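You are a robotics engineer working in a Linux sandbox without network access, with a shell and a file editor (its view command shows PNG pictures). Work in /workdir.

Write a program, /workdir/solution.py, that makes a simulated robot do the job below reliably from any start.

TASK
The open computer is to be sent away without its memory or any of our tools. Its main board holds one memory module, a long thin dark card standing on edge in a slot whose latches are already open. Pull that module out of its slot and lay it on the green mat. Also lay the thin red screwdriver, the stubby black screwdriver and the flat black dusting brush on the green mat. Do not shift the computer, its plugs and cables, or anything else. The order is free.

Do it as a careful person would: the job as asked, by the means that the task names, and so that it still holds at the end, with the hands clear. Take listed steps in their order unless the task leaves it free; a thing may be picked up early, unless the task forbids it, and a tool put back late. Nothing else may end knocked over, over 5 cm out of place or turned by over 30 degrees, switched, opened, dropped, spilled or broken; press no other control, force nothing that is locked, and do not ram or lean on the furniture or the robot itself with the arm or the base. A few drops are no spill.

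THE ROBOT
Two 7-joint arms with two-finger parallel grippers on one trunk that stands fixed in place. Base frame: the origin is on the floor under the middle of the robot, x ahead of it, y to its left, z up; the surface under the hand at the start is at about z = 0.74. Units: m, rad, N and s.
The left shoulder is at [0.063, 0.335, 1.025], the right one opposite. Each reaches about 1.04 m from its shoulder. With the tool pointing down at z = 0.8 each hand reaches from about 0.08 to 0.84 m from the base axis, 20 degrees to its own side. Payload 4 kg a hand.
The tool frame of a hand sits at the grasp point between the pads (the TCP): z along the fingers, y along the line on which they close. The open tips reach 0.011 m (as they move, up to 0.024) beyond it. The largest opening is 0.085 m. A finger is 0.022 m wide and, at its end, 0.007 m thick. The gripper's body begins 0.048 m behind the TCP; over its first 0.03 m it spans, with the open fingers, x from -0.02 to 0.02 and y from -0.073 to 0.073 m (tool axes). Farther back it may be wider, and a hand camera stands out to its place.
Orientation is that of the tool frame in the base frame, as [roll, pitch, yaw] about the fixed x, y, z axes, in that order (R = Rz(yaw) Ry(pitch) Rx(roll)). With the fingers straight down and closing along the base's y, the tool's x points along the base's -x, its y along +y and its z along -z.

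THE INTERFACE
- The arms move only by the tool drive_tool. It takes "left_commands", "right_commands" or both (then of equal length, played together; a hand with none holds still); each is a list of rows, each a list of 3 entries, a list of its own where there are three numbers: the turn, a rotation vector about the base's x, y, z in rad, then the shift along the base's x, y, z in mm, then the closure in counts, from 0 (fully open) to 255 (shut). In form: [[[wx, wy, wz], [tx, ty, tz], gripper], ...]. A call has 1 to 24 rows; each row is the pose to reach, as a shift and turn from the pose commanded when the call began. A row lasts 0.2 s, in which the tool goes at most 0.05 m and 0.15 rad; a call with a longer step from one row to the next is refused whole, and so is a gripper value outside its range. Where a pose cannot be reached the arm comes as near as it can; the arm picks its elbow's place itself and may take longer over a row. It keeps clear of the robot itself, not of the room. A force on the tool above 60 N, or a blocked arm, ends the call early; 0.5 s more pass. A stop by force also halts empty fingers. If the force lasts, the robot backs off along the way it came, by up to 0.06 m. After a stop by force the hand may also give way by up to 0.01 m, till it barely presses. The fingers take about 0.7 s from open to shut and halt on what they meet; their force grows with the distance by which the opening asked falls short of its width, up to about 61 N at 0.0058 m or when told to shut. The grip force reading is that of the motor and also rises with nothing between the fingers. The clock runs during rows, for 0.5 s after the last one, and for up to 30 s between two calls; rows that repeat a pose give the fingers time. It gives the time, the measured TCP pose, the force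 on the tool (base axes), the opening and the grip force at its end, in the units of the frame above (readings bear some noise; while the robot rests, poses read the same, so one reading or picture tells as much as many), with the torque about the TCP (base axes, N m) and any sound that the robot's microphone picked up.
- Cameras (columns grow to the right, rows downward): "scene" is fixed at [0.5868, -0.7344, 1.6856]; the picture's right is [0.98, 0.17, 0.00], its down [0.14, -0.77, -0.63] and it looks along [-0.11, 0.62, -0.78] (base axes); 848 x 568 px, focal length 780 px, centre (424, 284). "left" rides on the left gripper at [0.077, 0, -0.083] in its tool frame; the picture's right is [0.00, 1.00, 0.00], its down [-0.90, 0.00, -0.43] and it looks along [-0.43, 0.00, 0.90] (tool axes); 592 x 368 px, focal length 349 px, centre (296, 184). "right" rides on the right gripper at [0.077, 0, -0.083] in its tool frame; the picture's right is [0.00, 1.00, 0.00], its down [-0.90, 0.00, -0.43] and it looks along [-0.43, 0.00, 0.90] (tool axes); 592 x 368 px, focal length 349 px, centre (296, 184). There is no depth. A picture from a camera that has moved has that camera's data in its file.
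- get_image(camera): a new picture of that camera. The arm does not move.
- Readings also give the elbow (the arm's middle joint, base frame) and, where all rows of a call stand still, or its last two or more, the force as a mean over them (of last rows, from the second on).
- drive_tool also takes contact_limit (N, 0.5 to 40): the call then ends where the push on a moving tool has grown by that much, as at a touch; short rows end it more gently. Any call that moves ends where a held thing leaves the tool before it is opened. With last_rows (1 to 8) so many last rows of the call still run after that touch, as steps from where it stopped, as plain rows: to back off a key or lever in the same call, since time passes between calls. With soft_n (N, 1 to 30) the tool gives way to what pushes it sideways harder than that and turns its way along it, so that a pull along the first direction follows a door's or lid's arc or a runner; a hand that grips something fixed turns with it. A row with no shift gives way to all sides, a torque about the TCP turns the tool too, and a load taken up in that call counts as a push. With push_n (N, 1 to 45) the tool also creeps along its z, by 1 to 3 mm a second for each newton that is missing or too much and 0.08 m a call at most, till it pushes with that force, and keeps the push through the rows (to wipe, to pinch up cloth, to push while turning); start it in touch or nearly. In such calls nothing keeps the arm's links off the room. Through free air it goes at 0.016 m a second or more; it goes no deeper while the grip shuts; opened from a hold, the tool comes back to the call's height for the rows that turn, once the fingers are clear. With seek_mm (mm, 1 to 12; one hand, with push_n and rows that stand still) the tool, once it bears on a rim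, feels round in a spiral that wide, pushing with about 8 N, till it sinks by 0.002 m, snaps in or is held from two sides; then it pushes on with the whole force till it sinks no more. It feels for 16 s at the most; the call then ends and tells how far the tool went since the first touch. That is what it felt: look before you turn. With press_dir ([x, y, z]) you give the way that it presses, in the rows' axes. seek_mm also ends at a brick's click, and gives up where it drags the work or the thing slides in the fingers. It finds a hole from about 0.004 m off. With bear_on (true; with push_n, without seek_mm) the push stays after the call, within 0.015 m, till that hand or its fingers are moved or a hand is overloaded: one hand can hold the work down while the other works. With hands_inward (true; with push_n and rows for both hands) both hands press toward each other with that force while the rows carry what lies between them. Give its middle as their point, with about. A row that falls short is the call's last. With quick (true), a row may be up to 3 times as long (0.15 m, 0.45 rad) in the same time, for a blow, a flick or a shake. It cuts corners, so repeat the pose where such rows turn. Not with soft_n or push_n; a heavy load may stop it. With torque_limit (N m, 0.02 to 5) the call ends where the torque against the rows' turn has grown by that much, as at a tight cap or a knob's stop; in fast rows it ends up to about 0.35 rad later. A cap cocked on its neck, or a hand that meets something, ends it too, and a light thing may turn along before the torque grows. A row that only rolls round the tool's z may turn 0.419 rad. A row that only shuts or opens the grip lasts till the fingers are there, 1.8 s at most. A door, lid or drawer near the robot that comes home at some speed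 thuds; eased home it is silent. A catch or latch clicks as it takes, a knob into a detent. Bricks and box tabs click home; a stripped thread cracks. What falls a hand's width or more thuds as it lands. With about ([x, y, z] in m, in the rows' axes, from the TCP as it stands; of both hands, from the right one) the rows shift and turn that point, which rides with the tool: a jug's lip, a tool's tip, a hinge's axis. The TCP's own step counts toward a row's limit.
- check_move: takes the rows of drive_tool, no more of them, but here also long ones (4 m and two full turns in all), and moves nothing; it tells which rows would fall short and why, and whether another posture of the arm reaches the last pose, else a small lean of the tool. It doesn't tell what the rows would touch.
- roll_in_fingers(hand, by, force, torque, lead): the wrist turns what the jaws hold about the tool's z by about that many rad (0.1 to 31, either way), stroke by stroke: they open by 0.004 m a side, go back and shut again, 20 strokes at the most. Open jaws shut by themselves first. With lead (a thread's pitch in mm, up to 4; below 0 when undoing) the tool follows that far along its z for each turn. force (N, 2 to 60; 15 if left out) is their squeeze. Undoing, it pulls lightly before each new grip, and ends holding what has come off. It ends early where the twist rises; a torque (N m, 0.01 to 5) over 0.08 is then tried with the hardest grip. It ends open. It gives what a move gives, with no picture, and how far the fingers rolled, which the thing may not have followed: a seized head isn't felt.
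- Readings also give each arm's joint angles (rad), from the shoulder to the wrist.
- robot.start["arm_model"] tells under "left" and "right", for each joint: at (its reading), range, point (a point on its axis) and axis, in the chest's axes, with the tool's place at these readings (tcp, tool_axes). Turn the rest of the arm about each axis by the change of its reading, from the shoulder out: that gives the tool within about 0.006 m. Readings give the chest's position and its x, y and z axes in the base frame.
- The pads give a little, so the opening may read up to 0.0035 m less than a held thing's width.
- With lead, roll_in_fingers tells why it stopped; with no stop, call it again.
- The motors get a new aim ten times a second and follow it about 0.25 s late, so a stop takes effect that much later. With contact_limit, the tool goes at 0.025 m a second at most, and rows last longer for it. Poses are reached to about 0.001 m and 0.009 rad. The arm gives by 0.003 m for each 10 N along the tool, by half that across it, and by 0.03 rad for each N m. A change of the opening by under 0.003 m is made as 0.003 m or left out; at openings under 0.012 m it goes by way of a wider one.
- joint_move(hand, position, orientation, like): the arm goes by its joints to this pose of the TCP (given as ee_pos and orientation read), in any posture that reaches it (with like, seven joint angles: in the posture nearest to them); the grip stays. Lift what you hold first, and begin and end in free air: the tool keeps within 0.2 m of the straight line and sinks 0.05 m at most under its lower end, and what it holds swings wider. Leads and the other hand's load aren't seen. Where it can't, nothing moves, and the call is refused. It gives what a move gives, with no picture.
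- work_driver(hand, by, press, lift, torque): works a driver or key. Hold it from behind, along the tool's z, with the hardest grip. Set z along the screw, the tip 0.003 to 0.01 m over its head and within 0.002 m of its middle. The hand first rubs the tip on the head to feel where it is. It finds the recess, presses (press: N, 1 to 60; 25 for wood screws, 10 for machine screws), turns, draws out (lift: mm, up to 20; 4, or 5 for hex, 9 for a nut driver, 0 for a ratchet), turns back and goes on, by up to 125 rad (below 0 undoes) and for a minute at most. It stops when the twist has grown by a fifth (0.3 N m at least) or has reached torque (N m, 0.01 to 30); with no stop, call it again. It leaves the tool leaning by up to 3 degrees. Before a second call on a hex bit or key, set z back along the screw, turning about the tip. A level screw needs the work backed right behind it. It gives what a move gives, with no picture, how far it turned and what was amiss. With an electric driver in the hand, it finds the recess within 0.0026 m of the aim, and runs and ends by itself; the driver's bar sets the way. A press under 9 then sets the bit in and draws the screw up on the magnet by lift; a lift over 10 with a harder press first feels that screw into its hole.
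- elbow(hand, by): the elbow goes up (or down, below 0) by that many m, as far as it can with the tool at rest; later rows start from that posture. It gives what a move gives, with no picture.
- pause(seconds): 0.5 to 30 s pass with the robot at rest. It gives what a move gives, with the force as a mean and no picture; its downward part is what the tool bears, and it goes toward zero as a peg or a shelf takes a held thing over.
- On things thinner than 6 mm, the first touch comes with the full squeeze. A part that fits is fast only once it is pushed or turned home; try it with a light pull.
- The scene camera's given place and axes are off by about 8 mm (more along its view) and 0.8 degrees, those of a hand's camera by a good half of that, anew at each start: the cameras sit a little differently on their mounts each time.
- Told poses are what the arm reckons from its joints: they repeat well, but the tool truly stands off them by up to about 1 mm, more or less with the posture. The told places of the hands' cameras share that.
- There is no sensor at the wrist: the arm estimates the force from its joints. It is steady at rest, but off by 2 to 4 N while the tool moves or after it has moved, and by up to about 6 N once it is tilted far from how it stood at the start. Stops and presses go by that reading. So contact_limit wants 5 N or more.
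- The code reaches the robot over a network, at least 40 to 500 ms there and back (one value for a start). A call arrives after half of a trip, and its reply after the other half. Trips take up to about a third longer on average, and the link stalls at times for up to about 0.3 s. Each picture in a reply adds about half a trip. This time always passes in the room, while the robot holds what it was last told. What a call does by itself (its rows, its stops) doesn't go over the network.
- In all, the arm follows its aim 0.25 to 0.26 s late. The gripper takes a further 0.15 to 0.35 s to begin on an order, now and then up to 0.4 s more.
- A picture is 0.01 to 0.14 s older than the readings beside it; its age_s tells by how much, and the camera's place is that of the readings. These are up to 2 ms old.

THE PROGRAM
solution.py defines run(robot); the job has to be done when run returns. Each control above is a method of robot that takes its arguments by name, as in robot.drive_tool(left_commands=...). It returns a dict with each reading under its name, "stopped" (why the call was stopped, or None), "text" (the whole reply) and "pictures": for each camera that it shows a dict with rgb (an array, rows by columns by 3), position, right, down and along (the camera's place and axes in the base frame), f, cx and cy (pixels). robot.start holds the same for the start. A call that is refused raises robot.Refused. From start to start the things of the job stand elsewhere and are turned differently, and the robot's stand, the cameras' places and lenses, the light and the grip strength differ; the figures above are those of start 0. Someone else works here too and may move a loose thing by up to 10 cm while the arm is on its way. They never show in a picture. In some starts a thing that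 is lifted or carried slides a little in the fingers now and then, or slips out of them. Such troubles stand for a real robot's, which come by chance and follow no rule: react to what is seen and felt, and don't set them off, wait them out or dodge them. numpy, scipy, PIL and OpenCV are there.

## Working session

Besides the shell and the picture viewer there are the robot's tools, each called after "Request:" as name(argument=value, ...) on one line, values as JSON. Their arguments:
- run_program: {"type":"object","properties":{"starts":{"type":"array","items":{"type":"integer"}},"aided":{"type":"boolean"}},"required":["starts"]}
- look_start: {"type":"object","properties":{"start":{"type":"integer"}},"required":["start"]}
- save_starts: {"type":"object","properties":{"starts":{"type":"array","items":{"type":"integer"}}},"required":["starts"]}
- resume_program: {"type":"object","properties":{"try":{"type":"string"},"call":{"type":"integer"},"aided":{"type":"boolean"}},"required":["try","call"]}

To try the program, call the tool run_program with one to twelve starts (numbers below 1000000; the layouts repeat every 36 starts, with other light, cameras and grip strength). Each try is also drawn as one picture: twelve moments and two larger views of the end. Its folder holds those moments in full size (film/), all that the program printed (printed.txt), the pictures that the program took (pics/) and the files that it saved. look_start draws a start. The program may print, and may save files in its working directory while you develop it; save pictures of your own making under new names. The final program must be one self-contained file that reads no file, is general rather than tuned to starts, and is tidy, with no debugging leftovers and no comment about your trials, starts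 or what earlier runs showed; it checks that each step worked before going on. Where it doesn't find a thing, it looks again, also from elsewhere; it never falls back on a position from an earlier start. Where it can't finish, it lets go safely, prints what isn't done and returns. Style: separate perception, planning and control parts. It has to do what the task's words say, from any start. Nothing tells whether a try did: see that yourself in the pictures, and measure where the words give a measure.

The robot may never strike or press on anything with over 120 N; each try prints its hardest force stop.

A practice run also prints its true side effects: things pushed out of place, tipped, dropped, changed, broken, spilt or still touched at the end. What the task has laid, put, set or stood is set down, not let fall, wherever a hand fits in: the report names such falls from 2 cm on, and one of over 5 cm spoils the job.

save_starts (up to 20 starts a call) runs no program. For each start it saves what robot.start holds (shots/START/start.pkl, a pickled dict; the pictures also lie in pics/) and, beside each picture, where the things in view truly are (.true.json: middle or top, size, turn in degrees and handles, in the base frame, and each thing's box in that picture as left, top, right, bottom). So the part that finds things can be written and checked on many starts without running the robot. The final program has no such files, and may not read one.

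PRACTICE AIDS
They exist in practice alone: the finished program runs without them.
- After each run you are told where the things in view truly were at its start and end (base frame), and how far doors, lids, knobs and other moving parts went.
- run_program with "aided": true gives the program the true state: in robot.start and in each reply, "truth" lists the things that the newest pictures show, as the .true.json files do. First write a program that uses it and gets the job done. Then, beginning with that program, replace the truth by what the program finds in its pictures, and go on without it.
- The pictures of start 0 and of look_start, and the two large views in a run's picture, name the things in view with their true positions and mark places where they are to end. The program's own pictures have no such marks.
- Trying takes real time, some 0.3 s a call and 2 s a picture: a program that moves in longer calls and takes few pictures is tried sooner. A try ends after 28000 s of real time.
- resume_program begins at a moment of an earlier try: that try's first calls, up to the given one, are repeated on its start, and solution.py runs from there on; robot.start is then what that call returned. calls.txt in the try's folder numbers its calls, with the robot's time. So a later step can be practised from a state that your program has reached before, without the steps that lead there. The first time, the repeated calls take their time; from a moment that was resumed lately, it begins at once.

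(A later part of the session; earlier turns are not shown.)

```bash
cd /workdir && cat src/00_head.py src/10_camera.py src/20_maps.py
```

```text
"""Take the memory module and three tools out of an open computer and lay them on the green mat.

Perception calibrates the hand cameras, maps the bench by stereo and fits the things' shapes to the
pictures.  Planning picks an arm, a grasp and a free place on the mat.  Control carries that out with
guarded moves and checks each step.  Units are m, rad and N, in the robot's base frame.
"""
import itertools
from collections import namedtuple
from contextlib import suppress

import cv2
import numpy as np
from numpy.linalg import norm
from scipy import fft, ndimage, optimize
from scipy.spatial.transform import Rotation

# ======================================================================
# Geometry of the robot and of the things
# ======================================================================

UP = np.array([0.0, 0.0, 1.0])
BENCH_Z, TOP_Z = 0.74, 0.945
BENCH_AREA = ((0.12, 1.05), (-0.66, 0.60))
UPPER_ARM, FOREARM, WRIST_TO_TCP = 0.421, 0.314, 0.3095
FULL_OPENING = 0.085
CAMERA_AT = np.array([0.077, 0.0, -0.083])
CAMERA_AXES = np.column_stack([(0, 1, 0), (-0.9028, 0, -0.43), (-0.43, 0, 0.9028)])
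HAND_BOXES = [((-0.040, 0.040), (-0.045, 0.045), (-0.300, -0.078)),
              ((-0.066, -0.040), (-0.022, 0.022), (-0.125, -0.072)),
              ((0.040, 0.106), (-0.022, 0.022), (-0.120, -0.070)),
              ((0.040, 0.104), (-0.048, 0.048), (-0.170, -0.120))]


def unit(vectors):
    return vectors / np.maximum(norm(vectors, axis=-1, keepdims=True), 1e-12)


def turn(vector):
    return Rotation.from_rotvec(np.array(vector, float)).as_matrix()


def wrap(angle):
    return (angle + np.pi) % (2 * np.pi) - np.pi


def bearing(vector):
    return np.arctan2(vector[..., 1], vector[..., 0])


def level(heading):
    return np.array([np.cos(heading), np.sin(heading), 0.0])


class Pose(namedtuple("Pose", "position axes")):
    """A frame.  A thing's axes run along it, across its width and through its thickness."""

    def out(self, points):
        return self.position + points @ self.axes.T

    def into(self, points):
        return (points - self.position) @ self.axes

    def shifted(self, by):
        return Pose(self.position + by, self.axes)

    def at_height(self, z):
        return self.shifted((z - self.position[2]) * UP)


def hand_axes(heading, pitch=0.0, roll=0.0):
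    """Tool axes: fingers down and the camera towards the heading, then rolled about x and pitched about y."""
    return turn(heading * UP) @ np.diag([1.0, -1.0, -1.0]) @ turn((roll, 0, 0)) @ turn((0, pitch, 0))


def tip_reach(opening):
    """How far the fingertips stand out beyond the grasp point at this opening."""
    return np.sqrt(0.0572 ** 2 - (opening / 2 - 0.0055) ** 2) - 0.0328


def finger_boxes(opening):
    """Both fingers with their links, as (x, y, z) ranges in the tool frame."""
    half, tip = opening / 2, tip_reach(opening)
    one = [((-0.011, 0.011), (half, half + 0.007), (tip - 0.038, tip)),
           ((-0.009, 0.009), (half, half + 0.013), (tip - 0.038, tip - 0.005)),
           ((-0.018, 0.018), (half, half + 0.024), (tip - 0.055, tip - 0.038)),
           ((-0.019, 0.019), (half, half + 0.036), (tip - 0.065, tip - 0.046)),
           ((-0.020, 0.020), (half, min(half + 0.052, 0.073)), (tip - 0.075, tip - 0.058)),
           ((-0.020, 0.020), (0.0, 0.073), (-0.080, -0.048))]
    return one + [(x, (-y[1], -y[0]), z) for x, y, z in one]


ALL_TINTS = [(15, 35, 15), (-100, 100, 0), (-50, -50, 100)]
Patch = namedtuple("Patch", "start end darkness sides", defaults=[(-1, 1)])


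class Shape:
    """A long thing, in mm: its half width along its length, where and how wide it is gripped, and its looks.

    A patch is a stretch of it with a visible border; its sides are given as shares of the half width.
    Its darkness runs from 1 (always darker than its surroundings) over 0 (either way) to -1 (always
    lighter), when the colour channels are mixed by the tint and capped at the lightest.
    """

    def __init__(self, name, profile, thickness, grips, patches, tints=ALL_TINTS, lightest=np.inf):
        self.name = name
        self.stations, self.half_widths = np.array(profile, float).T / 1000
        self.round = thickness is None
        self.thickness = 2 * self.half_widths.max() if self.round else thickness / 1000
        self.grips = np.array(grips, float) / 1000
        self.patches = patches
        self.tints, self.lightest = np.array(tints, np.float32), lightest

    def half_width(self, station):
        return np.interp(station, self.stations, self.half_widths)

    def half_thickness(self, station):
        return self.half_width(station) if self.round else np.full_like(station, self.thickness / 2)

    def holds(self, points, margin):
        """Which points, given in the thing's frame, lie in it."""
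        along, across, through = np.abs(points[:, 0]), np.abs(points[:, 1]), np.abs(points[:, 2])
        return ((along < self.stations[-1] + margin) & (across < self.half_width(points[:, 0]) + margin)
                & (through < self.half_thickness(points[:, 0]) + margin))

    def body(self, spacing=0.005):
        """Points that fill the thing, in its own frame."""
        along = np.arange(self.stations[0], self.stations[-1] + spacing / 2, spacing)
        shares = np.linspace(-1, 1, 3 + int(2 * self.half_widths.max() / spacing))
        return np.concatenate([np.column_stack([along, a * self.half_width(along), b * self.half_thickness(along)])
                               for a in shares for b in (-1, 1)])


STUBBY = Shape("stubby black screwdriver",
               [(-47.5, 3), (-46.6, 8), (-44.8, 12.5), (-41.8, 16), (-38.5, 17.5), (-26, 17.2), (-15, 16.2), (-6, 12.8),
                (-2.5, 12.7), (2.5, 13.9), (4.5, 12.3), (5.8, 7), (5.9, 3.1), (43.5, 3.1), (47.5, 1)],
               None, [(-26, 35), (-32, 35), (-20, 35)],
               [Patch(-47.5, 5.8, 0.05), Patch(5.9, 33, -0.3), Patch(33, 47.5, 0.4)])
RED = Shape("thin red screwdriver",  # its handle looks alike from both ends, so either end may bear the shaft
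            [(-69, 1.3), (-26.3, 1.5), (-26.2, 4.1), (-18, 5.5), (0, 6), (18, 5.5), (26.2, 4.1), (26.3, 1.5),
             (69, 1.3)],
            None, [(0, 12), (7, 12), (-7, 12), (14, 12), (-14, 12)], [Patch(-26.2, 26.2, 1)],
            tints=[(-10, 10, 0), (0, -10, 10)], lightest=-0.6)
BRUSH = Shape("dusting brush",
              [(-77, 4.5), (-12, 6.2), (15.5, 13.2), (18.9, 12), (19.1, 14.5), (77, 14.8)],
              8, [(30, 30), (4, 22), (-26, 12), (-42, 12)], [Patch(-77, 18.9, 0.4), Patch(19.1, 43, -0.4), Patch(43, 72.5, 0.4)])
MODULE = Shape("memory module", [(-66.5, 15), (66.5, 15)],
               3.2, [(offset, 30) for offset in (0, 6, -6, 12, -12, 18, -18, 24, -24, 30, -30, 40, -40, 50, -50)],
               [Patch(-66.5, 66.5, 0), Patch(-64.3, 64.3, -0.7, (0.73, 1))]
               + [Patch(chip - 5.2, chip + 5.2, 0.6 * (chip < 0), (-0.59, 0.23))  # a white label may cover four chips
                  for chip in (-55.9, -41.7, -27.5, -13.3, 13.3, 27.5, 41.7, 55.9)])


# ======================================================================
# Perception: cameras and stereo
# ======================================================================

class View:
    """One picture with its camera's pose, corrected for how the camera sits on its mount."""

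    def __init__(self, picture, opening, mount=np.zeros(6)):
        self.rgb = np.ascontiguousarray(picture["rgb"], dtype=np.uint8)
        self.size = self.rgb.shape[1::-1]
        self.f = float(picture["f"])
        self.K = np.array([[self.f, 0, picture["cx"] - 0.5], [0, self.f, picture["cy"] - 0.5], [0, 0, 1]])
        self.told_position = np.array(picture["position"], float)
        told = np.column_stack([picture["right"], picture["down"], picture["along"]])
        self.told_axes = Rotation.from_matrix(told).as_matrix()
        self.opening = opening
        self.tone = cv2.GaussianBlur((self.rgb.astype(np.float32) / 255) ** 0.6, (0, 0), 0.7)
        self.grey = self.tone.mean(axis=2)
        self.hidden_below = np.zeros_like(self.grey)
        self.set_mount(mount)

    def set_mount(self, mount):
        self.position = self.told_position + self.told_axes @ mount[:3]
        self.axes = self.told_axes @ turn(mount[3:])
        self.clear = self._clear_of_fingers(mount)

    def _clear_of_fingers(self, mount):
        """Mask of the pixels that the hand's own fingers leave free."""
        mask = np.ones(self.grey.shape, np.uint8)
        origin, axes = CAMERA_AT + CAMERA_AXES @ mount[:3], CAMERA_AXES @ turn(mount[3:])
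        margin = 0.002 if mount.any() else 0.008
        for box in finger_boxes(self.opening):
            corners = np.array(list(itertools.product(*[(lo - margin, hi + margin) for lo, hi in box])))
            pixels = (corners - origin) @ axes @ self.K.T
            pixels = pixels[:, :2] / np.maximum(pixels[:, 2:], 0.01)
            cv2.fillConvexPoly(mask, cv2.convexHull(pixels.astype(np.int32)), 0)
        return mask

    def project(self, points):
        pixels = (points - self.position) @ (self.axes @ self.K.T)
        return pixels[..., :2] / np.maximum(pixels[..., 2:], 1e-3)

    def rays(self, pixels):
        pixels = np.asarray(pixels, float)
        ones = np.ones(pixels.shape[:-1] + (1,))
        return unit(np.concatenate([pixels, ones], axis=-1) @ (self.axes @ np.linalg.inv(self.K)).T)

    def at_height(self, pixels, z):
        """Where the rays through these pixels meet the height z."""
        rays = self.rays(pixels)
        return self.position + rays * ((z - self.position[2]) / np.minimum(rays[..., 2], -0.05))[..., None]

    def from_level(self, z):
        """Homography from (x, y) on the level z to pixels."""
        plane = np.column_stack([(1, 0, 0), (0, 1, 0), np.array([0, 0, z]) - self.position])
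        return self.K @ self.axes.T @ plane

    def sees(self, points):
        pixels = self.project(points)
        return ((sample(self.clear, pixels, cv2.INTER_NEAREST) > 0)
                & (sample(self.hidden_below, pixels, cv2.INTER_NEAREST) < points[..., 2]))


def sample(image, pixels, mode=cv2.INTER_LINEAR):
    """The image's values at an array of pixel positions; zero outside it."""
    flat = np.clip(pixels, -9, 9000).astype(np.float32).reshape(-1, 2)
    padded = np.concatenate([flat, np.zeros((256 - len(flat) % 256, 2), np.float32)])
    values = cv2.remap(image, padded.reshape(-1, 256, 2), None, mode)
    return values.reshape((-1,) + image.shape[2:])[:len(flat)].reshape(pixels.shape[:-1] + image.shape[2:])


def match_features(views):
    """Feature matches between all pairs of views, as view numbers and rays in the cameras' own axes."""
    sift = cv2.SIFT_create(1500, contrastThreshold=0.015, enable_precise_upscale=True)
    found = []
    for view in views:
        keys, codes = sift.detectAndCompute((255 * view.grey).astype(np.uint8), view.clear)
        pixels = np.array([key.pt + (1,) for key in keys]).reshape(-1, 3)
        found.append((unit(pixels @ np.linalg.inv(view.K).T), codes))
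    pairs, rays = [], []
    for i, j in itertools.combinations(range(len(views)), 2):
        if min(len(found[i][0]), len(found[j][0])) < 2:
            continue
        for best, second in cv2.BFMatcher().knnMatch(found[i][1], found[j][1], k=2):
            if best.distance < 0.72 * second.distance:
                pairs.append((i, j))
                rays.append((found[i][0][best.queryIdx], found[j][0][best.trainIdx]))
    return np.array(pairs, int).reshape(-1, 2), np.array(rays).reshape(-1, 2, 3)


def calibrate_mount(views):
    """Shift and turn of a hand camera on its mount that make matched rays meet; None if unsure."""
    pairs, own_rays = match_features(views)
    positions = np.array([view.told_position for view in views])[pairs]
    axes = np.array([view.told_axes for view in views])[pairs]

    def misses(mount):
        origins = positions + axes @ mount[:3]
        rays = np.einsum("nkij,nkj->nki", axes, own_rays @ turn(mount[3:]).T)
        base = origins[:, 1] - origins[:, 0]
        spread = np.sqrt((np.cross(base[:, None], rays) ** 2).sum(axis=(1, 2))) + 1e-9
        return views[0].f * (base * np.cross(rays[:, 0], rays[:, 1])).sum(axis=1) / spread

    mount = np.zeros(6)
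    for tolerance in (6.0, 2.0, 0.8, 0.4):
        good = np.abs(misses(mount)) < 4 * tolerance
        if good.sum() < 80:
            return None
        mount = optimize.least_squares(lambda m: np.concatenate([misses(m)[good], 30 * m]), mount,
                                       loss="cauchy", f_scale=tolerance, x_scale=0.01).x
    return mount


def sweep_heights(view, views, levels):
    """For each pixel of a view, the height at which two of the other views look most like it.

    The height is 0 where the view shows a blank surface, and NaN where no match is found.
    """
    def mean(image):
        return cv2.blur(image, (7, 7))

    def apart(other):
        aims = [one.at_height(one.K[:2, 2], levels.mean()) for one in (view, other)]
        return norm(other.position - view.position) + norm(aims[1] - aims[0])

    others = sorted(views, key=apart)[1:8]
    own_mean = mean(view.grey)
    own_spread = np.maximum(mean(view.grey ** 2) - own_mean ** 2, 0)
    likeness = np.zeros((len(levels),) + view.grey.shape, np.float32)
    for k, z in enumerate(levels):
        to_level = np.linalg.inv(view.from_level(z))
        first = second = 0
        for other in others:
            warp = other.from_level(z) @ to_level
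            grey = cv2.warpPerspective(other.grey, warp, view.size, flags=cv2.INTER_LINEAR | cv2.WARP_INVERSE_MAP)
            seen = cv2.warpPerspective(other.clear, warp, view.size, flags=cv2.INTER_NEAREST | cv2.WARP_INVERSE_MAP)
            grey_mean = mean(grey)
            spread = np.maximum(mean(grey * grey) - grey_mean ** 2, 0)
            shared = mean(grey * view.grey) - grey_mean * own_mean
            match = cv2.erode(seen, np.ones((7, 7), np.uint8)) * 2 * shared / (spread + own_spread + 4e-5)
            first, second = np.maximum(first, match), np.maximum(second, np.minimum(first, match))
        likeness[k] = (first + second) / 2
    best = np.clip(likeness.argmax(axis=0), 1, len(levels) - 2)
    below, peak, above = (np.take_along_axis(likeness, best[None] + k, 0)[0] for k in (-1, 0, 1))
    between = 0.5 * (above - below) / np.maximum(2 * peak - above - below, 1e-6)
    sure = (peak > 0.65) & (peak >= np.maximum(above, below)) & (view.clear > 0)
    unsure = np.where(own_spread < 2e-4, 0, np.nan)
    return np.where(sure, levels[best] + between * (levels[1] - levels[0]), unsure).astype(np.float32)


def agreed_points(views, heights, tolerance):
    """The points on which the height maps of at least three views agree."""
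    cloud = []
    for view, height in zip(views, heights):
        rows, columns = np.nonzero(height > 0)
        points = view.at_height(np.column_stack([columns, rows]), height[rows, columns])
        votes = sum(np.abs(sample(h, v.project(points), cv2.INTER_NEAREST) - points[:, 2]) < tolerance
                    for v, h in zip(views, heights))
        cloud.append(points[votes >= 3])
    return np.concatenate(cloud)


# ======================================================================
# Perception: the bench and the mat
# ======================================================================

class Grid:
    """Square cells over a piece of the bench; rows run along y and columns along x."""

    def __init__(self, area, cell):
        self.origin, self.cell = np.array([area[0][0], area[1][0]]), cell
        self.size = tuple(int((high - low) / cell) + 1 for low, high in area)
        self.shape = self.size[::-1]
        self.to_level = np.array([[cell, 0, self.origin[0]], [0, cell, self.origin[1]], [0, 0, 1]])

    def cells(self, points):
        columns, rows = np.moveaxis(np.rint((points[..., :2] - self.origin) / self.cell).astype(int), -1, 0)
        return np.clip(rows, 0, self.shape[0] - 1), np.clip(columns, 0, self.shape[1] - 1)

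    def points(self, rows, columns, z):
        x, y = self.origin[0] + self.cell * columns, self.origin[1] + self.cell * rows
        return np.stack([x, y, z + np.zeros_like(x)], axis=-1)

    def rectify(self, view, image, z):
        """One of a view's images as it would look from straight above if all lay at the height z."""
        return cv2.warpPerspective(image, view.from_level(z) @ self.to_level, self.size,
                                   flags=cv2.INTER_LINEAR | cv2.WARP_INVERSE_MAP)


class Relief:
    """The surfaces that stereo has found on the bench, as a point cloud."""
    GRID = Grid(BENCH_AREA, 0.002)

    def __init__(self):
        self.cloud = np.zeros((0, 3))

    def update(self, views, step):
        """Add what these views show, drop what they look through, and mark in them what the relief hides."""
        levels = np.arange(BENCH_Z - 3 * step, TOP_Z + 2 * step, step)
        measured = [sweep_heights(view, views, levels) for view in views]
        outdated = sum(v.sees(self.cloud) & (sample(h, v.project(self.cloud), cv2.INTER_NEAREST) < self.cloud[:, 2] + step)
                       for v, h in zip(views, measured)) >= 3
        self.cloud = without_strays(np.concatenate([self.cloud[~outdated], agreed_points(views, measured, step)]))
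        self.shade(views)

    def shade(self, views):
        heights = self.heights()
        for view, z in itertools.product(views, np.arange(BENCH_Z + 0.04, TOP_Z, 0.005)):
            ahead = cv2.warpPerspective(heights, view.from_level(z) @ self.GRID.to_level, view.size)
            view.hidden_below[ahead > z] = z - 0.04

    def remove(self, shape, pose):
        self.cloud = self.cloud[~shape.holds(pose.into(self.cloud), 0.005)]

    def heights(self):
        tops = np.full(self.GRID.shape, BENCH_Z, np.float32)
        np.maximum.at(tops, self.GRID.cells(self.cloud), self.cloud[:, 2].astype(np.float32))
        return ndimage.grey_closing(tops, size=3)

    def ground(self, point):
        """The spot of the relief under a point."""
        near = self.cloud[norm(self.cloud[:, :2] - point[:2], axis=1) < 0.03, 2]
        return np.append(point[:2], np.median(near) if len(near) else BENCH_Z)


def without_strays(cloud, cell=0.003):
    """The cloud within the bench's area, without detached clumps; the higher one floats, the larger it has to be."""
    (x_low, x_high), (y_low, y_high) = BENCH_AREA
    cloud = cloud[((cloud[:, :2] > (x_low, y_low)) & (cloud[:, :2] < (x_high, y_high))).all(axis=1)]
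    if not len(cloud):
        return cloud
    index = ((cloud - cloud.min(axis=0)) / cell).astype(int)
    filled = np.zeros(index.max(axis=0) + 1, bool)
    filled[tuple(index.T)] = True
    clumps = ndimage.label(filled, np.ones((3, 3, 3)))[0]
    sizes = np.bincount(clumps[filled])[clumps[tuple(index.T)]]
    return cloud[sizes > 20 + 600 * (cloud[:, 2] - BENCH_Z)]


def greenness(view):
    red, green, blue = np.moveaxis(view.tone, 2, 0)
    return (((green - red) > 0.13 * green + 0.01) & (green > blue)).astype(np.float32)


class Mat:
    """The green mat: its extent, its bare spots, and the largest free circle that it had at first."""
    GRID = Grid(BENCH_AREA, 0.002)
    TOP = BENCH_Z + 0.002

    def __init__(self):
        self.bare = np.zeros(self.GRID.shape, bool)
        self.extent = np.zeros(self.GRID.shape, np.uint8)
        self.middle, self.radius = np.zeros(3), 0.0

    def update(self, views):
        masks = [(view.clear * (view.hidden_below < self.TOP)).astype(np.float32) for view in views]
        seen = sum(self.GRID.rectify(view, mask, self.TOP) for view, mask in zip(views, masks))
        green = sum(self.GRID.rectify(view, greenness(view) * mask, self.TOP) for view, mask in zip(views, masks))
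        self.bare = np.where(seen > 1.5, green > 0.6 * seen, self.bare)
        patches, count = ndimage.label(ndimage.binary_opening(self.bare, iterations=2))
        if count:
            rows, columns = np.nonzero(patches == 1 + np.bincount(patches.ravel())[1:].argmax())
            cv2.fillConvexPoly(self.extent, cv2.convexHull(np.column_stack([columns, rows]).astype(np.int32)), 1)
        room = self.room()
        if room.max() > self.radius:
            self.middle = self.GRID.points(*np.nonzero(room > 0.9 * room.max()), self.TOP).mean(axis=0)
            self.radius = room.max()

    def cover(self, shape, pose):
        self.bare[self.GRID.cells(pose.out(shape.body(0.002)))] = False

    def room(self):
        """How far each spot is from the mat's edge and from what lies on it."""
        return ndimage.distance_transform_edt(self.bare & (self.extent > 0)) * self.GRID.cell

    def off_centre(self, points):
        """How far points lie outside the free middle part of the mat."""
        return np.maximum(np.abs(points - self.middle)[..., :2].max(axis=-1) - 0.9 * self.radius, 0)

    def lies_under(self, points):
        return bool(self.extent[self.GRID.cells(points)].all())

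    def bears(self, shape, pose):
        """Whether the thing lies flat and wholly on the mat."""
        body = pose.out(shape.body())
        top = pose.position[2] + shape.thickness / 2 if shape.round else body[:, 2].max()
        return top < self.TOP + shape.thickness + 0.008 and self.lies_under(body)
```

```bash
cd /workdir && cat src/30_find.py
```

```text
# ======================================================================
# Perception: finding the things
# ======================================================================

Sighting = namedtuple("Sighting", "score pose")


def ranked(sightings):
    return sorted(sightings, key=lambda sighting: -sighting.score)


def area_around(point, radius):
    return tuple((middle - radius, middle + radius) for middle in point[:2])


def place_stencil(grid, levels, spots, terms, count):
    """The level poses at which weighted spots gather the most from stacks of maps, the best first.

    Spots are complex numbers x + iy.  Each term has a stack of maps, the spots' weights in it, and how
    many times these weights turn in the complex plane for one turn of the stencil.
    """
    size = [fft.next_fast_len(n + int(np.abs(spots).max() / grid.cell)) for n in grid.shape]
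    terms = [(fft.fft2(np.array(maps, np.complex64), size), weights, turns) for maps, weights, turns in terms]
    best, best_z, best_yaw = np.zeros((3,) + grid.shape, np.float32)
    for yaw in np.linspace(0, 2 * np.pi, 4 * int(np.abs(spots).max() / grid.cell + 1), endpoint=False):
        spin = np.exp(1j * yaw)
        cells = np.round(spots * spin / grid.cell)
        product = 0
        for spectra, weights, turns in terms:
            stencil = np.zeros(size, np.complex64)
            np.add.at(stencil, (cells.imag.astype(int), cells.real.astype(int)), weights * spin ** turns)
            product += spectra * fft.fft2(stencil).conj()
        gathered = fft.ifft2(product).real[:, :grid.shape[0], :grid.shape[1]]
        most = gathered.max(axis=0)
        better = most > best
        best[better], best_z[better], best_yaw[better] = most[better], levels[gathered[:, better].argmax(axis=0)], yaw
    rows, columns = np.nonzero((best == ndimage.maximum_filter(best, 9)) & (best > 0.05))
    return [Sighting(best[cell], Pose(grid.points(*cell, best_z[cell]), turn(best_yaw[cell] * UP)))
            for cell in sorted(zip(rows, columns), key=lambda cell: -best[cell])[:count]]


def edge_terms(view, shade, points, ahead, aside):
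    """The direction of an edge at each point and its doubled direction, which is the same from either side.

    Both are complex numbers in the axes of the two steps, and near size 1 as the edge gets distinct.
    """
    first, second = (sample(shade, view.project(points + step)) - sample(shade, view.project(points - step))
                     for step in (ahead, aside))
    contrasts = np.moveaxis(first + 1j * second, -1, 0)
    size = np.sqrt(sum(np.abs(contrasts) ** 2)) + 1e-6
    return np.array([contrasts[0], sum(contrasts ** 2) / size]) / (size + 1)


class Outline:
    """Finds a lying thing by the borders of its patches in one or more views."""

    def __init__(self, shape, views):
        self.shape, self.views = shape, views
        self.shades = [np.minimum(view.tone @ shape.tints.T, shape.lightest) for view in views]
        self.spots, self.normals, darkness = map(np.concatenate, zip(*map(self.border, shape.patches)))
        doubled = self.normals ** 2
        grain = np.average(doubled.real, weights=1.001 - np.abs(darkness))  # taken out, or any stripes would fit
        self.weights = np.array([darkness, (1 - np.abs(darkness)) * (1 - grain / doubled) / (1 - grain ** 2)])
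        along, across = self.spots.real, self.spots.imag
        self.depths = shape.half_thickness(along)
        if shape.round:
            self.depths = np.sqrt(np.maximum(self.depths ** 2 - across ** 2, 0))
            self.tapers = (self.depths < 0.0005) * self.normals.real / (self.normals.imag + 1e-9)
        self.on_top = shape.holds(np.column_stack([along, across, 0 * along]), -0.0005) & (not shape.round)

    def border(self, patch):
        """Spots round a patch and their outward directions, as complex numbers, and the patch's darkness."""
        along = np.linspace(patch.start, patch.end, 200) / 1000
        near, far = (along + 1j * side * self.shape.half_width(along) for side in patch.sides)
        loop = np.concatenate([near, far[::-1], near[:1]])
        way = np.concatenate([[0], np.cumsum(np.abs(np.diff(loop)))])
        marks = np.arange(0.001, way[-1] - 0.001, 0.0025)
        tangents = np.interp(marks + 0.0005, way, loop) - np.interp(marks - 0.0005, way, loop)
        return np.interp(marks, way, loop), -1j * tangents / np.abs(tangents), np.full(len(marks), patch.darkness)

    def edges(self, view, positions, axes):
        """The borders as a view sees them in each of several poses: points, outward and sideways directions."""
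        along, across, through = np.moveaxis(axes[:, None], -1, 0)
        if self.shape.round:
            sight = (positions - view.position)[:, None]
            across = unit(np.cross(along, sight))
            through = np.cross(along, across)
            grazing = self.spots.imag + self.tapers * ((sight * along).sum(axis=-1) + self.spots.real)
            lean = np.clip(-grazing / (sight * through).sum(axis=-1), -0.85, 0.85)[..., None]
            across = np.sqrt(1 - lean ** 2) * across + lean * through
        offsets, outward, sideways = (flat.real[:, None] * along + flat.imag[:, None] * across
                                      for flat in (self.spots, self.normals, 1j * self.normals))
        points = positions[:, None] + offsets
        upper = self.on_top | (((points - view.position) * outward).sum(axis=-1) > 0)
        return points + np.where(upper, self.depths, -self.depths)[..., None] * through, outward, sideways

    def scores(self, positions, axes, gap):
        """For each pose, how well the views show its borders, up to 1."""
        total, seen = np.zeros((2, len(positions), len(self.spots)))
        probes = Pose(positions[0], axes[0]).out(self.shape.body(0.015))
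        for view, shade in zip(self.views, self.shades):
            if view.sees(probes).any():
                points, outward, sideways = self.edges(view, positions, axes)
                step = max(gap, norm(positions[0] - view.position) / view.f)
                terms = edge_terms(view, shade, points, step * outward, step * sideways)
                visible = view.sees(points)
                total += visible * (terms * self.weights[:, None].conj()).real.sum(axis=0)
                seen += visible
        return (total / np.maximum(seen, min(len(self.views), 2.5))).mean(axis=1)

    def score(self, pose):
        return self.scores(pose.position[None], pose.axes[None], 0.0012)[0]

    def refine(self, pose, free=(1, 1, 1, 1, 1, 1)):
        """The best fit near a pose; free tells which of x, y, depth, heading, slope and roll may change."""
        swing, roll = 1 / np.abs(self.spots).max(), 0 if self.shape.round else 50
        sight = unit(sum(unit(pose.position - view.position) * (0.01 + view.sees(pose.position)) for view in self.views))
        shifts = np.array([(1, 0, 0), (0, 1, 0), sight])
        random = np.random.default_rng(0)
        for flat, deep in np.geomspace((0.003, 0.005), (0.0001, 0.0008), 20):
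            steps = random.normal(size=(24, 6)) * (flat, flat, deep, flat * swing, deep * swing, deep * roll) * free
            steps = np.concatenate([np.zeros((1, 6)), steps, -steps])
            hinges = np.array([UP, unit(np.cross(UP, pose.axes[:, 0])), pose.axes[:, 0]])

            def moved(by):
                return Pose(pose.position + by[..., :3] @ shifts, turn(by[..., 3:] @ hinges) @ pose.axes)

            positions, axes = moved(steps)
            off_level = np.minimum(np.abs(axes[:, 2, :2]), 0.2).sum(axis=1)
            scores = self.scores(positions, axes, max(flat, 0.001)) - 0.15 * off_level
            pose = moved(steps[np.argsort(-scores)[:5]].mean(axis=0))
        return Sighting(self.score(pose), pose)

    def fit(self, rough):
        """Refine a level pose; a flat thing that looks promising is also tried leaning to either side."""
        fits = [self.refine(rough)]
        if not self.shape.round and 0.35 < fits[0].score < 0.7:
            fits += [self.refine(Pose(fits[0].pose.position, rough.axes @ turn((roll, 0, 0)))) for roll in (-0.7, 0.7)]
        return ranked(fits)[0]

    def confirms(self, pose):
        """Whether the thing lies in this pose, going by the part of it that the first view can see."""
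        fit = self.refine(pose, free=(1, 1, 0, 1, 0, 0))
        visible = self.views[0].sees(self.edges(self.views[0], pose.position[None], pose.axes[None])[0]).mean()
        shift = pose.into(fit.pose.position)
        return visible < 0.2 or (fit.score > 0.35 * visible and abs(shift[0]) < 0.008 and abs(shift[1]) < 0.004)

    def edge_maps(self, grid, levels):
        """Both edge terms over a grid at each level, averaged over the views."""
        total = np.zeros((len(levels),) + grid.shape + (4,), np.float32)
        seen = np.zeros(total.shape[:3], np.float32)
        for view, shade in zip(self.views, self.shades):
            points = view.at_height(np.indices(view.size).T, levels.mean())
            terms = edge_terms(view, cv2.GaussianBlur(shade, (0, 0), 1.2), points, *grid.cell * np.eye(3)[:2])
            parts = cv2.merge([*terms.real, *terms.imag])
            for k, z in enumerate(levels):
                visible = grid.rectify(view, view.clear * (view.hidden_below < z), z)
                cv2.accumulate(grid.rectify(view, parts, z), total[k], visible)
                seen[k] += visible
        return np.moveaxis(total[..., :2] + 1j * total[..., 2:], -1, 0) / np.maximum(seen, 3)

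    def search(self, area, count=8):
        """The likeliest places of the thing in an area, the best first."""
        grid = Grid(area, 0.003)
        levels = np.arange(BENCH_Z + self.shape.thickness / 2, TOP_Z - 0.015, 0.007)
        terms = [(maps, weights * self.normals ** turns / len(self.spots), turns)
                 for maps, weights, turns in zip(self.edge_maps(grid, levels), self.weights, (1, 2))]
        return ranked(self.fit(rough.pose) for rough in place_stencil(grid, levels, self.spots, terms, count))


def standing_modules(cloud, views, area, count=6):
    """Memory modules on edge, the likeliest first: thin level ridges a little above the bench."""
    grid = Grid(area, 0.003)
    tops = np.zeros(grid.shape)
    np.maximum.at(tops, grid.cells(cloud), cloud[:, 2])
    levels = np.arange(BENCH_Z + 0.03, BENCH_Z + 0.08, 0.003)
    line = np.linspace(*MODULE.stations, 45)
    spots = np.concatenate([line, line + 0.009j, line - 0.009j])
    weights = np.repeat([1, -0.6, -0.6], len(line)) / len(line)
    rough = place_stencil(grid, levels, spots, [([np.abs(tops - z) < 0.003 for z in levels], weights, 0)], count)
    return ranked(fit_module(cloud, views, found.pose) for found in rough)


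def fit_module(cloud, views, edge):
    """A standing module from a rough pose of its top edge, which cloud and pictures both have to bear out."""
    cloud = cloud[norm(cloud - edge.position, axis=1) < 0.15]
    for _ in range(2):
        ridge = fit_ridge(cloud, edge)
        clarity, edge = fit_light_line(views, ridge.pose)
    upright = edge.axes @ turn((np.pi / 2, 0, 0))
    return Sighting((clarity * ridge.score) ** 2, Pose(edge.position - MODULE.half_widths[0] * UP, upright))


def fit_ridge(cloud, edge):
    """Draw a level edge onto the points near it; the score tells how well they make a ridge of the module's length."""
    half, score = MODULE.stations[-1], 0.0
    bins = np.arange(-0.12, 0.12, 0.002)
    pattern = np.repeat([-0.04, 1 / 67, -0.04], [6, 67, 6])
    for _ in range(3):
        points = edge.into(cloud)
        along, across, up = points[(np.abs(points[:, 1:]) < (0.007, 0.004)).all(axis=1)].T
        inner = np.abs(along) < half - 0.01
        if inner.sum() > 30:
            slope, offset = np.polyfit(along[inner], across[inner], 1)
            on_line = np.abs(across - offset - slope * along) < 0.003
            fits = ndimage.correlate1d(np.minimum(np.histogram(along[on_line], bins)[0] / 6, 1), pattern, mode="constant")
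            score, middle = fits.max(), bins[fits.argmax()] + 0.001
            edge = Pose(edge.out(np.array([middle, offset + slope * middle, np.median(up[inner])])),
                        edge.axes @ turn(slope * UP))
    return Sighting(score, edge)


def fit_light_line(views, edge):
    """Shift and turn an edge onto the fine light or blue-green line that the views show along it."""
    stations = np.linspace(*MODULE.stations, 100)
    offsets, slopes, along = np.meshgrid(np.arange(-0.009, 0.009, 0.00025), np.linspace(-0.04, 0.04, 17), stations,
                                         indexing="ij")
    points = edge.out(np.stack([along, offsets + slopes * along, 0 * along], axis=-1))
    seen = np.array([view.sees(edge.position + stations[:, None] * edge.axes[:, 0]) for view in views])
    shares = seen / np.maximum(seen.sum(axis=0), 3)
    strips = sum(share[:, None] * sample(view.tone, view.project(points)) for view, share in zip(views, shares))
    strips = strips @ np.transpose([(0.33, 0.33, 0.33), (-1, 1, 1)])
    lighter = np.maximum(strips[8:-8] - np.maximum(strips[:-16], strips[16:]), 0).max(axis=-1)
    scores = (lighter / (lighter + 0.01)).mean(axis=-1)
    best = np.unravel_index(scores.argmax(), scores.shape) + (0,)
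    return Sighting(scores.max(), Pose(edge.position + offsets[8:-8][best] * edge.axes[:, 1],
                                       edge.axes @ turn(slopes[best] * UP)))


class Bench:
    """All that the cameras have found out: the relief, the mat and where the things were last seen."""
    SURE, WORTH_A_LOOK = 0.45, 0.3

    def __init__(self):
        self.relief, self.mat = Relief(), Mat()
        self.first_views = []
        self.first_seen, self.last_seen = {}, {}

    def note(self, shape, pose):
        self.first_seen.setdefault(shape, pose)
        self.last_seen[shape] = pose

    def find(self, shape, views, area, least):
        """Poses in which the views show the thing with at least this score, the likeliest first."""
        found = standing_modules(self.relief.cloud, views, area) if shape is MODULE else []
        if shape is not MODULE or shape in self.first_seen:
            found += [one for one in Outline(shape, views).search(area) if not self.is_other(shape, one)]
        return [one.pose for one in ranked(found) if one.score > least]

    def is_other(self, shape, sighting):
        """Whether a sighting is another of the things, or a look-alike that has lain there all along."""
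        score, pose = sighting
        body = pose.out(shape.body())
        if any(other.holds(place.into(body), 0.004).mean() > 0.4
               for other, place in self.last_seen.items() if other is not shape):
            return True
        elsewhere = norm(pose.position - self.first_seen.get(shape, pose).position) > 0.02
        return elsewhere and Outline(shape, self.first_views).score(pose) > 0.6 * score
```

```bash
cd /workdir && cat src/40_plan.py src/50_arm.py
```

```text
# ======================================================================
# Planning
# ======================================================================

Grasp = namedtuple("Grasp", "cost pose pitch width opening by_faces")
Plan = namedtuple("Plan", "cost side grasp release laid carry_z")
LAY_OVER = np.radians(45)
HOVER_Z = TOP_Z + 0.045
FARTHEST_VIEW = 0.72


def heading_and_lean(axes):
    """Tool axes split into the heading of an upright hand and the rotation vector that leans it."""
    lean = unit(np.cross(-UP, axes[:, 2])) * np.arccos(np.clip(-axes[2, 2], -1, 1))
    return bearing(turn(-lean) @ axes[:, 0]), lean


class Reach:
    """What an arm can do with its elbow up."""
    LONGEST, SHORTEST, WRIST_BEND, WRIST_TWIST = 0.718, 0.29, 1.95, np.radians(145)

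    def __init__(self, shoulder):
        self.shoulder = shoulder

    def joints(self, positions, axes):
        """The places of the elbow and the wrist."""
        wrist = positions - WRIST_TO_TCP * axes[:, 2]
        span = norm(wrist - self.shoulder, axis=-1, keepdims=True)
        out = (wrist - self.shoulder) / span
        along = np.minimum((span ** 2 + UPPER_ARM ** 2 - FOREARM ** 2) / (2 * span), UPPER_ARM)
        rise = unit(UP - out * out[..., 2:]) * np.sqrt(UPPER_ARM ** 2 - along ** 2)
        return self.shoulder + out * along + rise, wrist

    def twist(self, positions, axes):
        """The hand's heading against the arm's: it cannot pass half a turn."""
        return wrap(heading_and_lean(axes)[0] - bearing(self.joints(positions, axes)[1] - self.shoulder))

    def allows(self, positions, axes):
        elbow, wrist = self.joints(positions, axes)
        span = norm(wrist - self.shoulder, axis=-1)
        return ((span < self.LONGEST) & (span > self.SHORTEST) & (wrist[..., 0] > self.shoulder[0] + 0.12)
                & (unit(wrist - elbow) @ axes[:, 2] > np.cos(self.WRIST_BEND))
                & (np.abs(self.twist(positions, axes)) < self.WRIST_TWIST))

    def within(self, pose):
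        """The pose, drawn in level towards the shoulder if it lies beyond the arm's length."""
        out = self.joints(*pose)[1] - self.shoulder
        excess = norm(out[:2]) - np.sqrt(max((self.LONGEST + 0.006) ** 2 - out[2] ** 2, 0))
        return pose.shifted(-max(excess, 0) * level(bearing(out)))

    def between(self, start, goal, step):
        """Poses along a straight line, turning the way that the wrist allows."""
        (heading, lean), (goal_heading, goal_lean) = heading_and_lean(start.axes), heading_and_lean(goal.axes)
        twist = self.twist(*goal) - self.twist(*start)
        swing = twist + wrap(goal_heading - heading - twist)
        count = max(norm(goal.position - start.position) / step, (abs(swing) + norm(goal_lean - lean)) / 0.13)
        return [Pose(start.position + t * (goal.position - start.position),
                     turn(lean + t * (goal_lean - lean)) @ hand_axes(heading + t * swing))
                for t in np.linspace(0, 1, int(count) + 2)[1:]]


def viewpoint(camera_position, axes):
    return Pose(camera_position - axes @ CAMERA_AT, axes)


def survey_poses(outward):
    """Hand poses that overlook one half of the bench, turned in many ways so that they calibrate the camera."""
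    spots = [(0.36, 0.30, 1.27, -80, 15), (0.46, 0.34, 1.26, -40, 25), (0.58, 0.30, 1.24, 0, 20),
             (0.64, 0.33, 1.24, -10, 38), (0.62, 0.18, 1.22, 0, 30), (0.62, 0.08, 1.23, -5, 40),
             (0.55, 0.08, 1.27, -20, 20), (0.42, 0.04, 1.28, -10, 10), (0.35, 0.08, 1.26, -60, 20),
             (0.36, 0.16, 1.22, 70, 25), (0.50, 0.20, 1.15, 40, 10)]
    return [viewpoint(np.array([x, outward * y, z]), hand_axes(outward * np.radians(heading), np.radians(pitch)))
            for x, y, z, heading, pitch in spots]


def inspection(reach, heights, target, distance, swing):
    """A cost and four hand poses for stereo of a target, as squarely above it as the arm and the relief allow."""
    heading = bearing(target - reach.shoulder) + swing
    height = max(distance, HOVER_Z + 0.095 - target[2])
    square = 0.12 * height * np.array([(-1, -1, 0), (1, -1, 0), (1, 1, 0), (-1, 1, 0)])
    middles = np.array(list(itertools.product(np.arange(-0.4, 0.3, 0.02), np.arange(-0.3, 0.31, 0.02), [height])))
    sights = middles[:, None] + square
    rays = target + sights[:, :, None] * np.arange(0.045, 0.2, 0.005)[:, None] / height
    blocked = (ndimage.maximum_filter(heights, 9)[Relief.GRID.cells(rays)] > rays[..., 2]).any(axis=2)
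    costs = norm(middles[:, :2], axis=1) + 0.07 * blocked.sum(axis=1)
    for k, pitch in itertools.product(np.argsort(costs), np.radians((20, 28))):
        lean = unit(np.cross(UP, middles[k])) * np.arctan2(norm(middles[k, :2]), height)
        positions, axes = viewpoint(target + sights[k], turn(lean) @ hand_axes(heading, pitch))
        if target[0] + middles[k, 0] < FARTHEST_VIEW and reach.allows(positions, axes).all():
            return costs[k], [Pose(position, axes) for position in positions]
    return np.inf, []


def hand_points(opening):
    """Points on the hand's surface in the tool frame, close together on the fingertips."""
    points = []
    for box in finger_boxes(opening) + HAND_BOXES:
        spacing = 0.003 if box[2][1] > 0 else 0.007 if box[2][0] > -0.1 else 0.012
        ticks = [np.linspace(low, high, int((high - low) / spacing) + 2) for low, high in box]
        block = np.stack(np.meshgrid(*ticks, indexing="ij"), axis=-1)
        skin = np.zeros(block.shape[:3], bool)
        skin[:, :, -1] = skin[[0, -1], ::2, ::2] = skin[::2, [0, -1], ::2] = True
        points.append(block[skin])
    return np.concatenate(points)


class Planner:
    """Chooses grasps, places and ways from the relief and the mat as they are known now."""

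    def __init__(self, bench, reaches):
        self.reaches = reaches
        self.grid = bench.relief.GRID
        self.heights = bench.relief.heights()
        self.near = [ndimage.maximum_filter(self.heights, size) for size in (1, 3, 7)]
        self.under_arm = ndimage.maximum_filter(self.heights, 45)
        self.mat, self.room = bench.mat, bench.mat.room()

    def crowding(self, points):
        """How much of these points lies in, or close beside, what stands on the bench."""
        cells = self.grid.cells(points)
        depths = [heights[cells] - points[..., 2] for heights in self.near]
        inside, touching, beside = (np.clip((depth - 0.003) / 0.005, 0, 1) for depth in depths)
        return (0.2 * inside + 0.05 * touching + 0.01 * beside + 0.5 * (depths[0] > 0.03)).sum(axis=-1)

    def arm_fits(self, side, positions, axes):
        reach = self.reaches[side]
        elbow, wrist = reach.joints(positions, axes)
        links = np.stack([elbow + t * (wrist - elbow) for t in np.linspace(0, 1, 5)])
        clear = (links[..., 2] - self.under_arm[self.grid.cells(links)] > 0.075).all(axis=0)
        return reach.allows(positions, axes) & clear

    def top_near(self, start, goal, radius):
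        """The height of the highest thing within a radius of a straight way."""
        rows, columns = self.grid.cells(np.array([start, goal]))
        way = np.zeros(self.grid.shape, np.uint8)
        cv2.line(way, (columns[0], rows[0]), (columns[1], rows[1]), 1, int(2 * radius / self.grid.cell))
        return float(self.heights[way > 0].max())

    def grasps(self, shape, thing, failed):
        """Ways to take the thing, the best first; those like a failed one count as worse."""
        along, across, through = thing.axes.T
        by_faces = not shape.round and abs(through[2]) < abs(across[2])
        closing = unit(np.cross(UP, along)) if shape.round else through if by_faces else across
        rolls = np.radians((0, -15, 15, -30, 30) if shape.round or abs(closing[2]) > 0.15 else (0,))
        slacks = ((0.007, 0.0), (0.013, 0.6)) if by_faces else ((0.018, 0.0), (0.009, 0.6))
        options = []
        for (station, width), (slack, slack_cost) in itertools.product(shape.grips, slacks):
            height = 2 * shape.half_width(station) if by_faces else shape.thickness
            width = shape.thickness if by_faces else width
            points = hand_points(width + slack)
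            for x, roll, pitch in itertools.product((along, -along), rolls, np.radians(np.arange(-45, 46, 5))):
                y = closing if np.cross(x, closing)[2] < 0 else -closing
                square = np.column_stack([x, y, np.cross(x, y)]) @ turn((roll, 0, 0))
                axes = square @ turn((0, pitch, 0))
                lean = np.arccos(min(-axes[2, 2], 1))
                if lean > np.radians(52):
                    continue
                beyond = (min(height, 0.015 if by_faces else 0.028) - height / 2 - 0.011 * abs(np.sin(pitch))
                          + (0 if shape.round else width / 2 * abs(np.sin(roll))))
                tips = thing.position + station * along + beyond * square[:, 2]
                pose = Pose(tips - axes[:, 2] * tip_reach(width), axes)
                cost = (self.crowding(pose.out(points)) + slack_cost + 40 * abs(station - shape.grips[0, 0])
                        + 3 * abs(pitch) + 2 * lean + (0 if shape.round else 3 * abs(roll)))
                cost += sum(1.5 for old in failed if old.opening == width + slack
                            and norm(old.pose.position - pose.position) < 0.01)
                options.append(Grasp(cost, pose, pitch, width, width + slack, by_faces))
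        return sorted(options, key=lambda grasp: grasp.cost)

    def release(self, side, shape, thing, grasp):
        """The best place on the mat for a thing held so: cost, the hand's pose and the thing's; or None."""
        rows, columns = np.nonzero(self.room[::4, ::4] > 0.012)
        spots = self.grid.points(4 * rows, 4 * columns, Mat.TOP)
        held = grasp.pose.into(thing.out(shape.body(0.008)))
        middle = grasp.pose.into(thing.position)
        hand = hand_points(grasp.opening)[::5]
        others = [reach.shoulder for name, reach in self.reaches.items() if name != side]
        best = None
        for heading, roll in itertools.product(np.radians(np.arange(-180, 180, 15)),
                                               (LAY_OVER, -LAY_OVER) if grasp.by_faces else (0.0,)):
            axes = hand_axes(heading, grasp.pitch, roll)
            offset = -(axes @ middle) * (1, 1, 0) - (held @ axes[2]).min() * UP
            positions = spots + offset
            fits = self.arm_fits(side, positions, axes) & self.reaches[side].allows(positions + 0.08 * UP, axes)
            if not fits.any():
                continue
            flat = turn(bearing(axes @ grasp.pose.axes.T @ thing.axes[:, 0]) * UP)
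            around = offset + hand @ axes.T
            footprint = np.concatenate([shape.body(0.008) @ flat.T, around[around[:, 2] < 0.02]])
            room = self.room[self.grid.cells(spots[fits, None] + footprint[:len(held)])].min(axis=1)
            finger_room = self.room[self.grid.cells(spots[fits, None] + footprint)].min(axis=1)
            cost = (60 * np.maximum(0.025 - room, 0) + 60 * np.maximum(0.012 - finger_room, 0) + 1e3 * (room < 0.007)
                    + 40 * self.mat.off_centre(spots[fits, None] + footprint[:len(held)]).max(axis=1)
                    + 5 * self.crowding(spots[fits, None] + around)
                    + 0.15 * np.abs(self.reaches[side].twist(positions[fits], axes) - self.reaches[side].twist(*grasp.pose))
                    + 2 * norm(spots[fits] - self.reaches[side].shoulder, axis=1)
                    - 2 * norm(spots[fits] - others[0], axis=1))
            k = cost.argmin()
            if cost[k] < 20 and (best is None or cost[k] < best[0]):
                best = (cost[k], Pose(positions[fits][k], axes), Pose(spots[fits][k] + shape.thickness / 2 * UP, flat))
        return best

    def plan(self, shape, thing, handicaps, failed):
        """The best way to bring the thing to the mat, or None; handicaps names the arms and their extra costs."""
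        grasps = self.grasps(shape, thing, failed)
        best = None
        for side, handicap in handicaps.items():
            tried = set()
            for grasp in grasps:
                if grasp.cost > 40 or len(tried) > 11 or (best and grasp.cost + handicap > best.cost + 0.6):
                    break
                kind = (round(grasp.pitch, 2), grasp.pose.axes[:, 0] @ thing.axes[:, 0] > 0)
                ends = np.array([grasp.pose.position, grasp.pose.at_height(HOVER_Z - 0.01).position])
                if kind in tried or not self.arm_fits(side, ends, grasp.pose.axes).all():
                    continue
                tried.add(kind)
                release = self.release(side, shape, thing, grasp)
                if release and (best is None or grasp.cost + handicap + release[0] < best.cost):
                    carry_z = self.top_near(grasp.pose.position, release[1].position, 0.13) + 0.085
                    best = Plan(grasp.cost + handicap + release[0], side, grasp, *release[1:], carry_z)
        return best


# ======================================================================
# Control: one arm
# ======================================================================

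class Setback(Exception):
    """A step has not worked out."""


class Arm:
    """Moves one arm, works its gripper and takes its camera's pictures."""

    def __init__(self, robot, side):
        self.robot, self.side = robot, side
        self.reading = robot.start
        self.aim = self.pose
        self.closure = self.counts(self.opening)
        self.mount = np.zeros(6)
        shoulder = np.array(robot.start["arm_model"][side]["point"][1]) + robot.start["chest position"]
        self.reach = Reach(shoulder)
        self.outward = np.sign(shoulder[1])
        self.rest = Pose(np.array([0.33, 0.55 * self.outward, 1.12]), hand_axes(0.6 * self.outward))

    def read(self, name):
        return np.array(self.reading[f"{self.side}_{name}"], float)

    @property
    def pose(self):
        return Pose(self.read("ee_pos"), Rotation.from_euler("xyz", self.read("orientation")).as_matrix())

    @property
    def opening(self):
        return float(self.read("opening"))

    @property
    def holding(self):
        return self.closure == self.counts(0) and self.opening > 0.0008

    @staticmethod
    def counts(opening):
        return int(np.clip(round(255 * (1 - opening / FULL_OPENING)), 0, 255))

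    def drive(self, poses, **options):
        """Play poses as rows; returns why the robot stopped short, or None."""
        for first in range(0, len(poses), 24):
            part = poses[first:first + 24]
            rows = [[Rotation.from_matrix(pose.axes @ self.aim.axes.T).as_rotvec().tolist(),
                     (1000 * (pose.position - self.aim.position)).tolist(), self.closure] for pose in part]
            self.reading = self.robot.drive_tool(**{f"{self.side}_commands": rows}, **options)
            self.aim = part[-1]
            load = norm(self.read("ft_force"))
            if self.reading["stopped"] or norm(self.pose.position - self.aim.position) > 0.008 + 0.0003 * load:
                self.aim = self.pose
                return self.reading["stopped"] or "the arm fell short"
            if load < 7:
                drift = Rotation.from_matrix(self.pose.axes @ self.aim.axes.T).as_rotvec()
                self.aim = Pose(0.6 * self.aim.position + 0.4 * self.pose.position, turn(0.4 * drift) @ self.aim.axes)
        return None

    def way(self, goals, step):
        goals = [self.reach.within(goal) for goal in goals]
        return [pose for start, goal in zip([self.aim] + goals, goals) for pose in self.reach.between(start, goal, step)]

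    def move(self, *goals, step=0.04):
        stopped = self.drive(self.way(goals, step))
        if stopped:
            raise Setback(stopped)

    def travel(self, goal):
        """Go to a pose in free air, rising above everything on the bench first."""
        self.move(*([self.aim.at_height(HOVER_Z)] if self.aim.position[2] < HOVER_Z - 0.015 else []), goal)

    def touch(self, goal, force=6):
        """Go slowly towards a pose; True if something was met on the way."""
        return self.drive(self.way([goal], 0.004), contact_limit=force) is not None

    def set_opening(self, opening):
        if self.counts(opening) != self.closure:
            self.closure = self.counts(opening)
            self.drive([self.aim] * 2)

    def raise_elbow(self):
        sag = self.reach.joints(*self.pose)[0][2] - self.read("elbow")[2]
        if sag > 0.02:
            with suppress(self.robot.Refused):
                self.reading = self.robot.elbow(hand=self.side, by=float(sag))

    def unfold(self):
        """Go to the resting pose by the joints, into the plain posture with the elbow up."""
        position, axes = self.rest
        swing, twist = bearing(position - self.reach.shoulder), self.reach.twist(position, axes)
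        like = [float(-self.outward * swing), 0.1, 0.0, 1.5, 0.0, 1.5, float(-self.outward * twist)]
        try:
            self.reading = self.robot.joint_move(hand=self.side, position=position.tolist(), like=like,
                                                 orientation=Rotation.from_matrix(axes).as_euler("xyz").tolist())
            self.aim = self.pose
        except self.robot.Refused:
            self.travel(self.rest)

    def look(self):
        return View(self.robot.get_image(camera=self.side)["pictures"][self.side], self.opening, self.mount)

    def look_from(self, poses):
        views = []
        for pose in poses:
            self.travel(pose)
            self.set_opening(FULL_OPENING)
            views.append(self.look())
        return views
```

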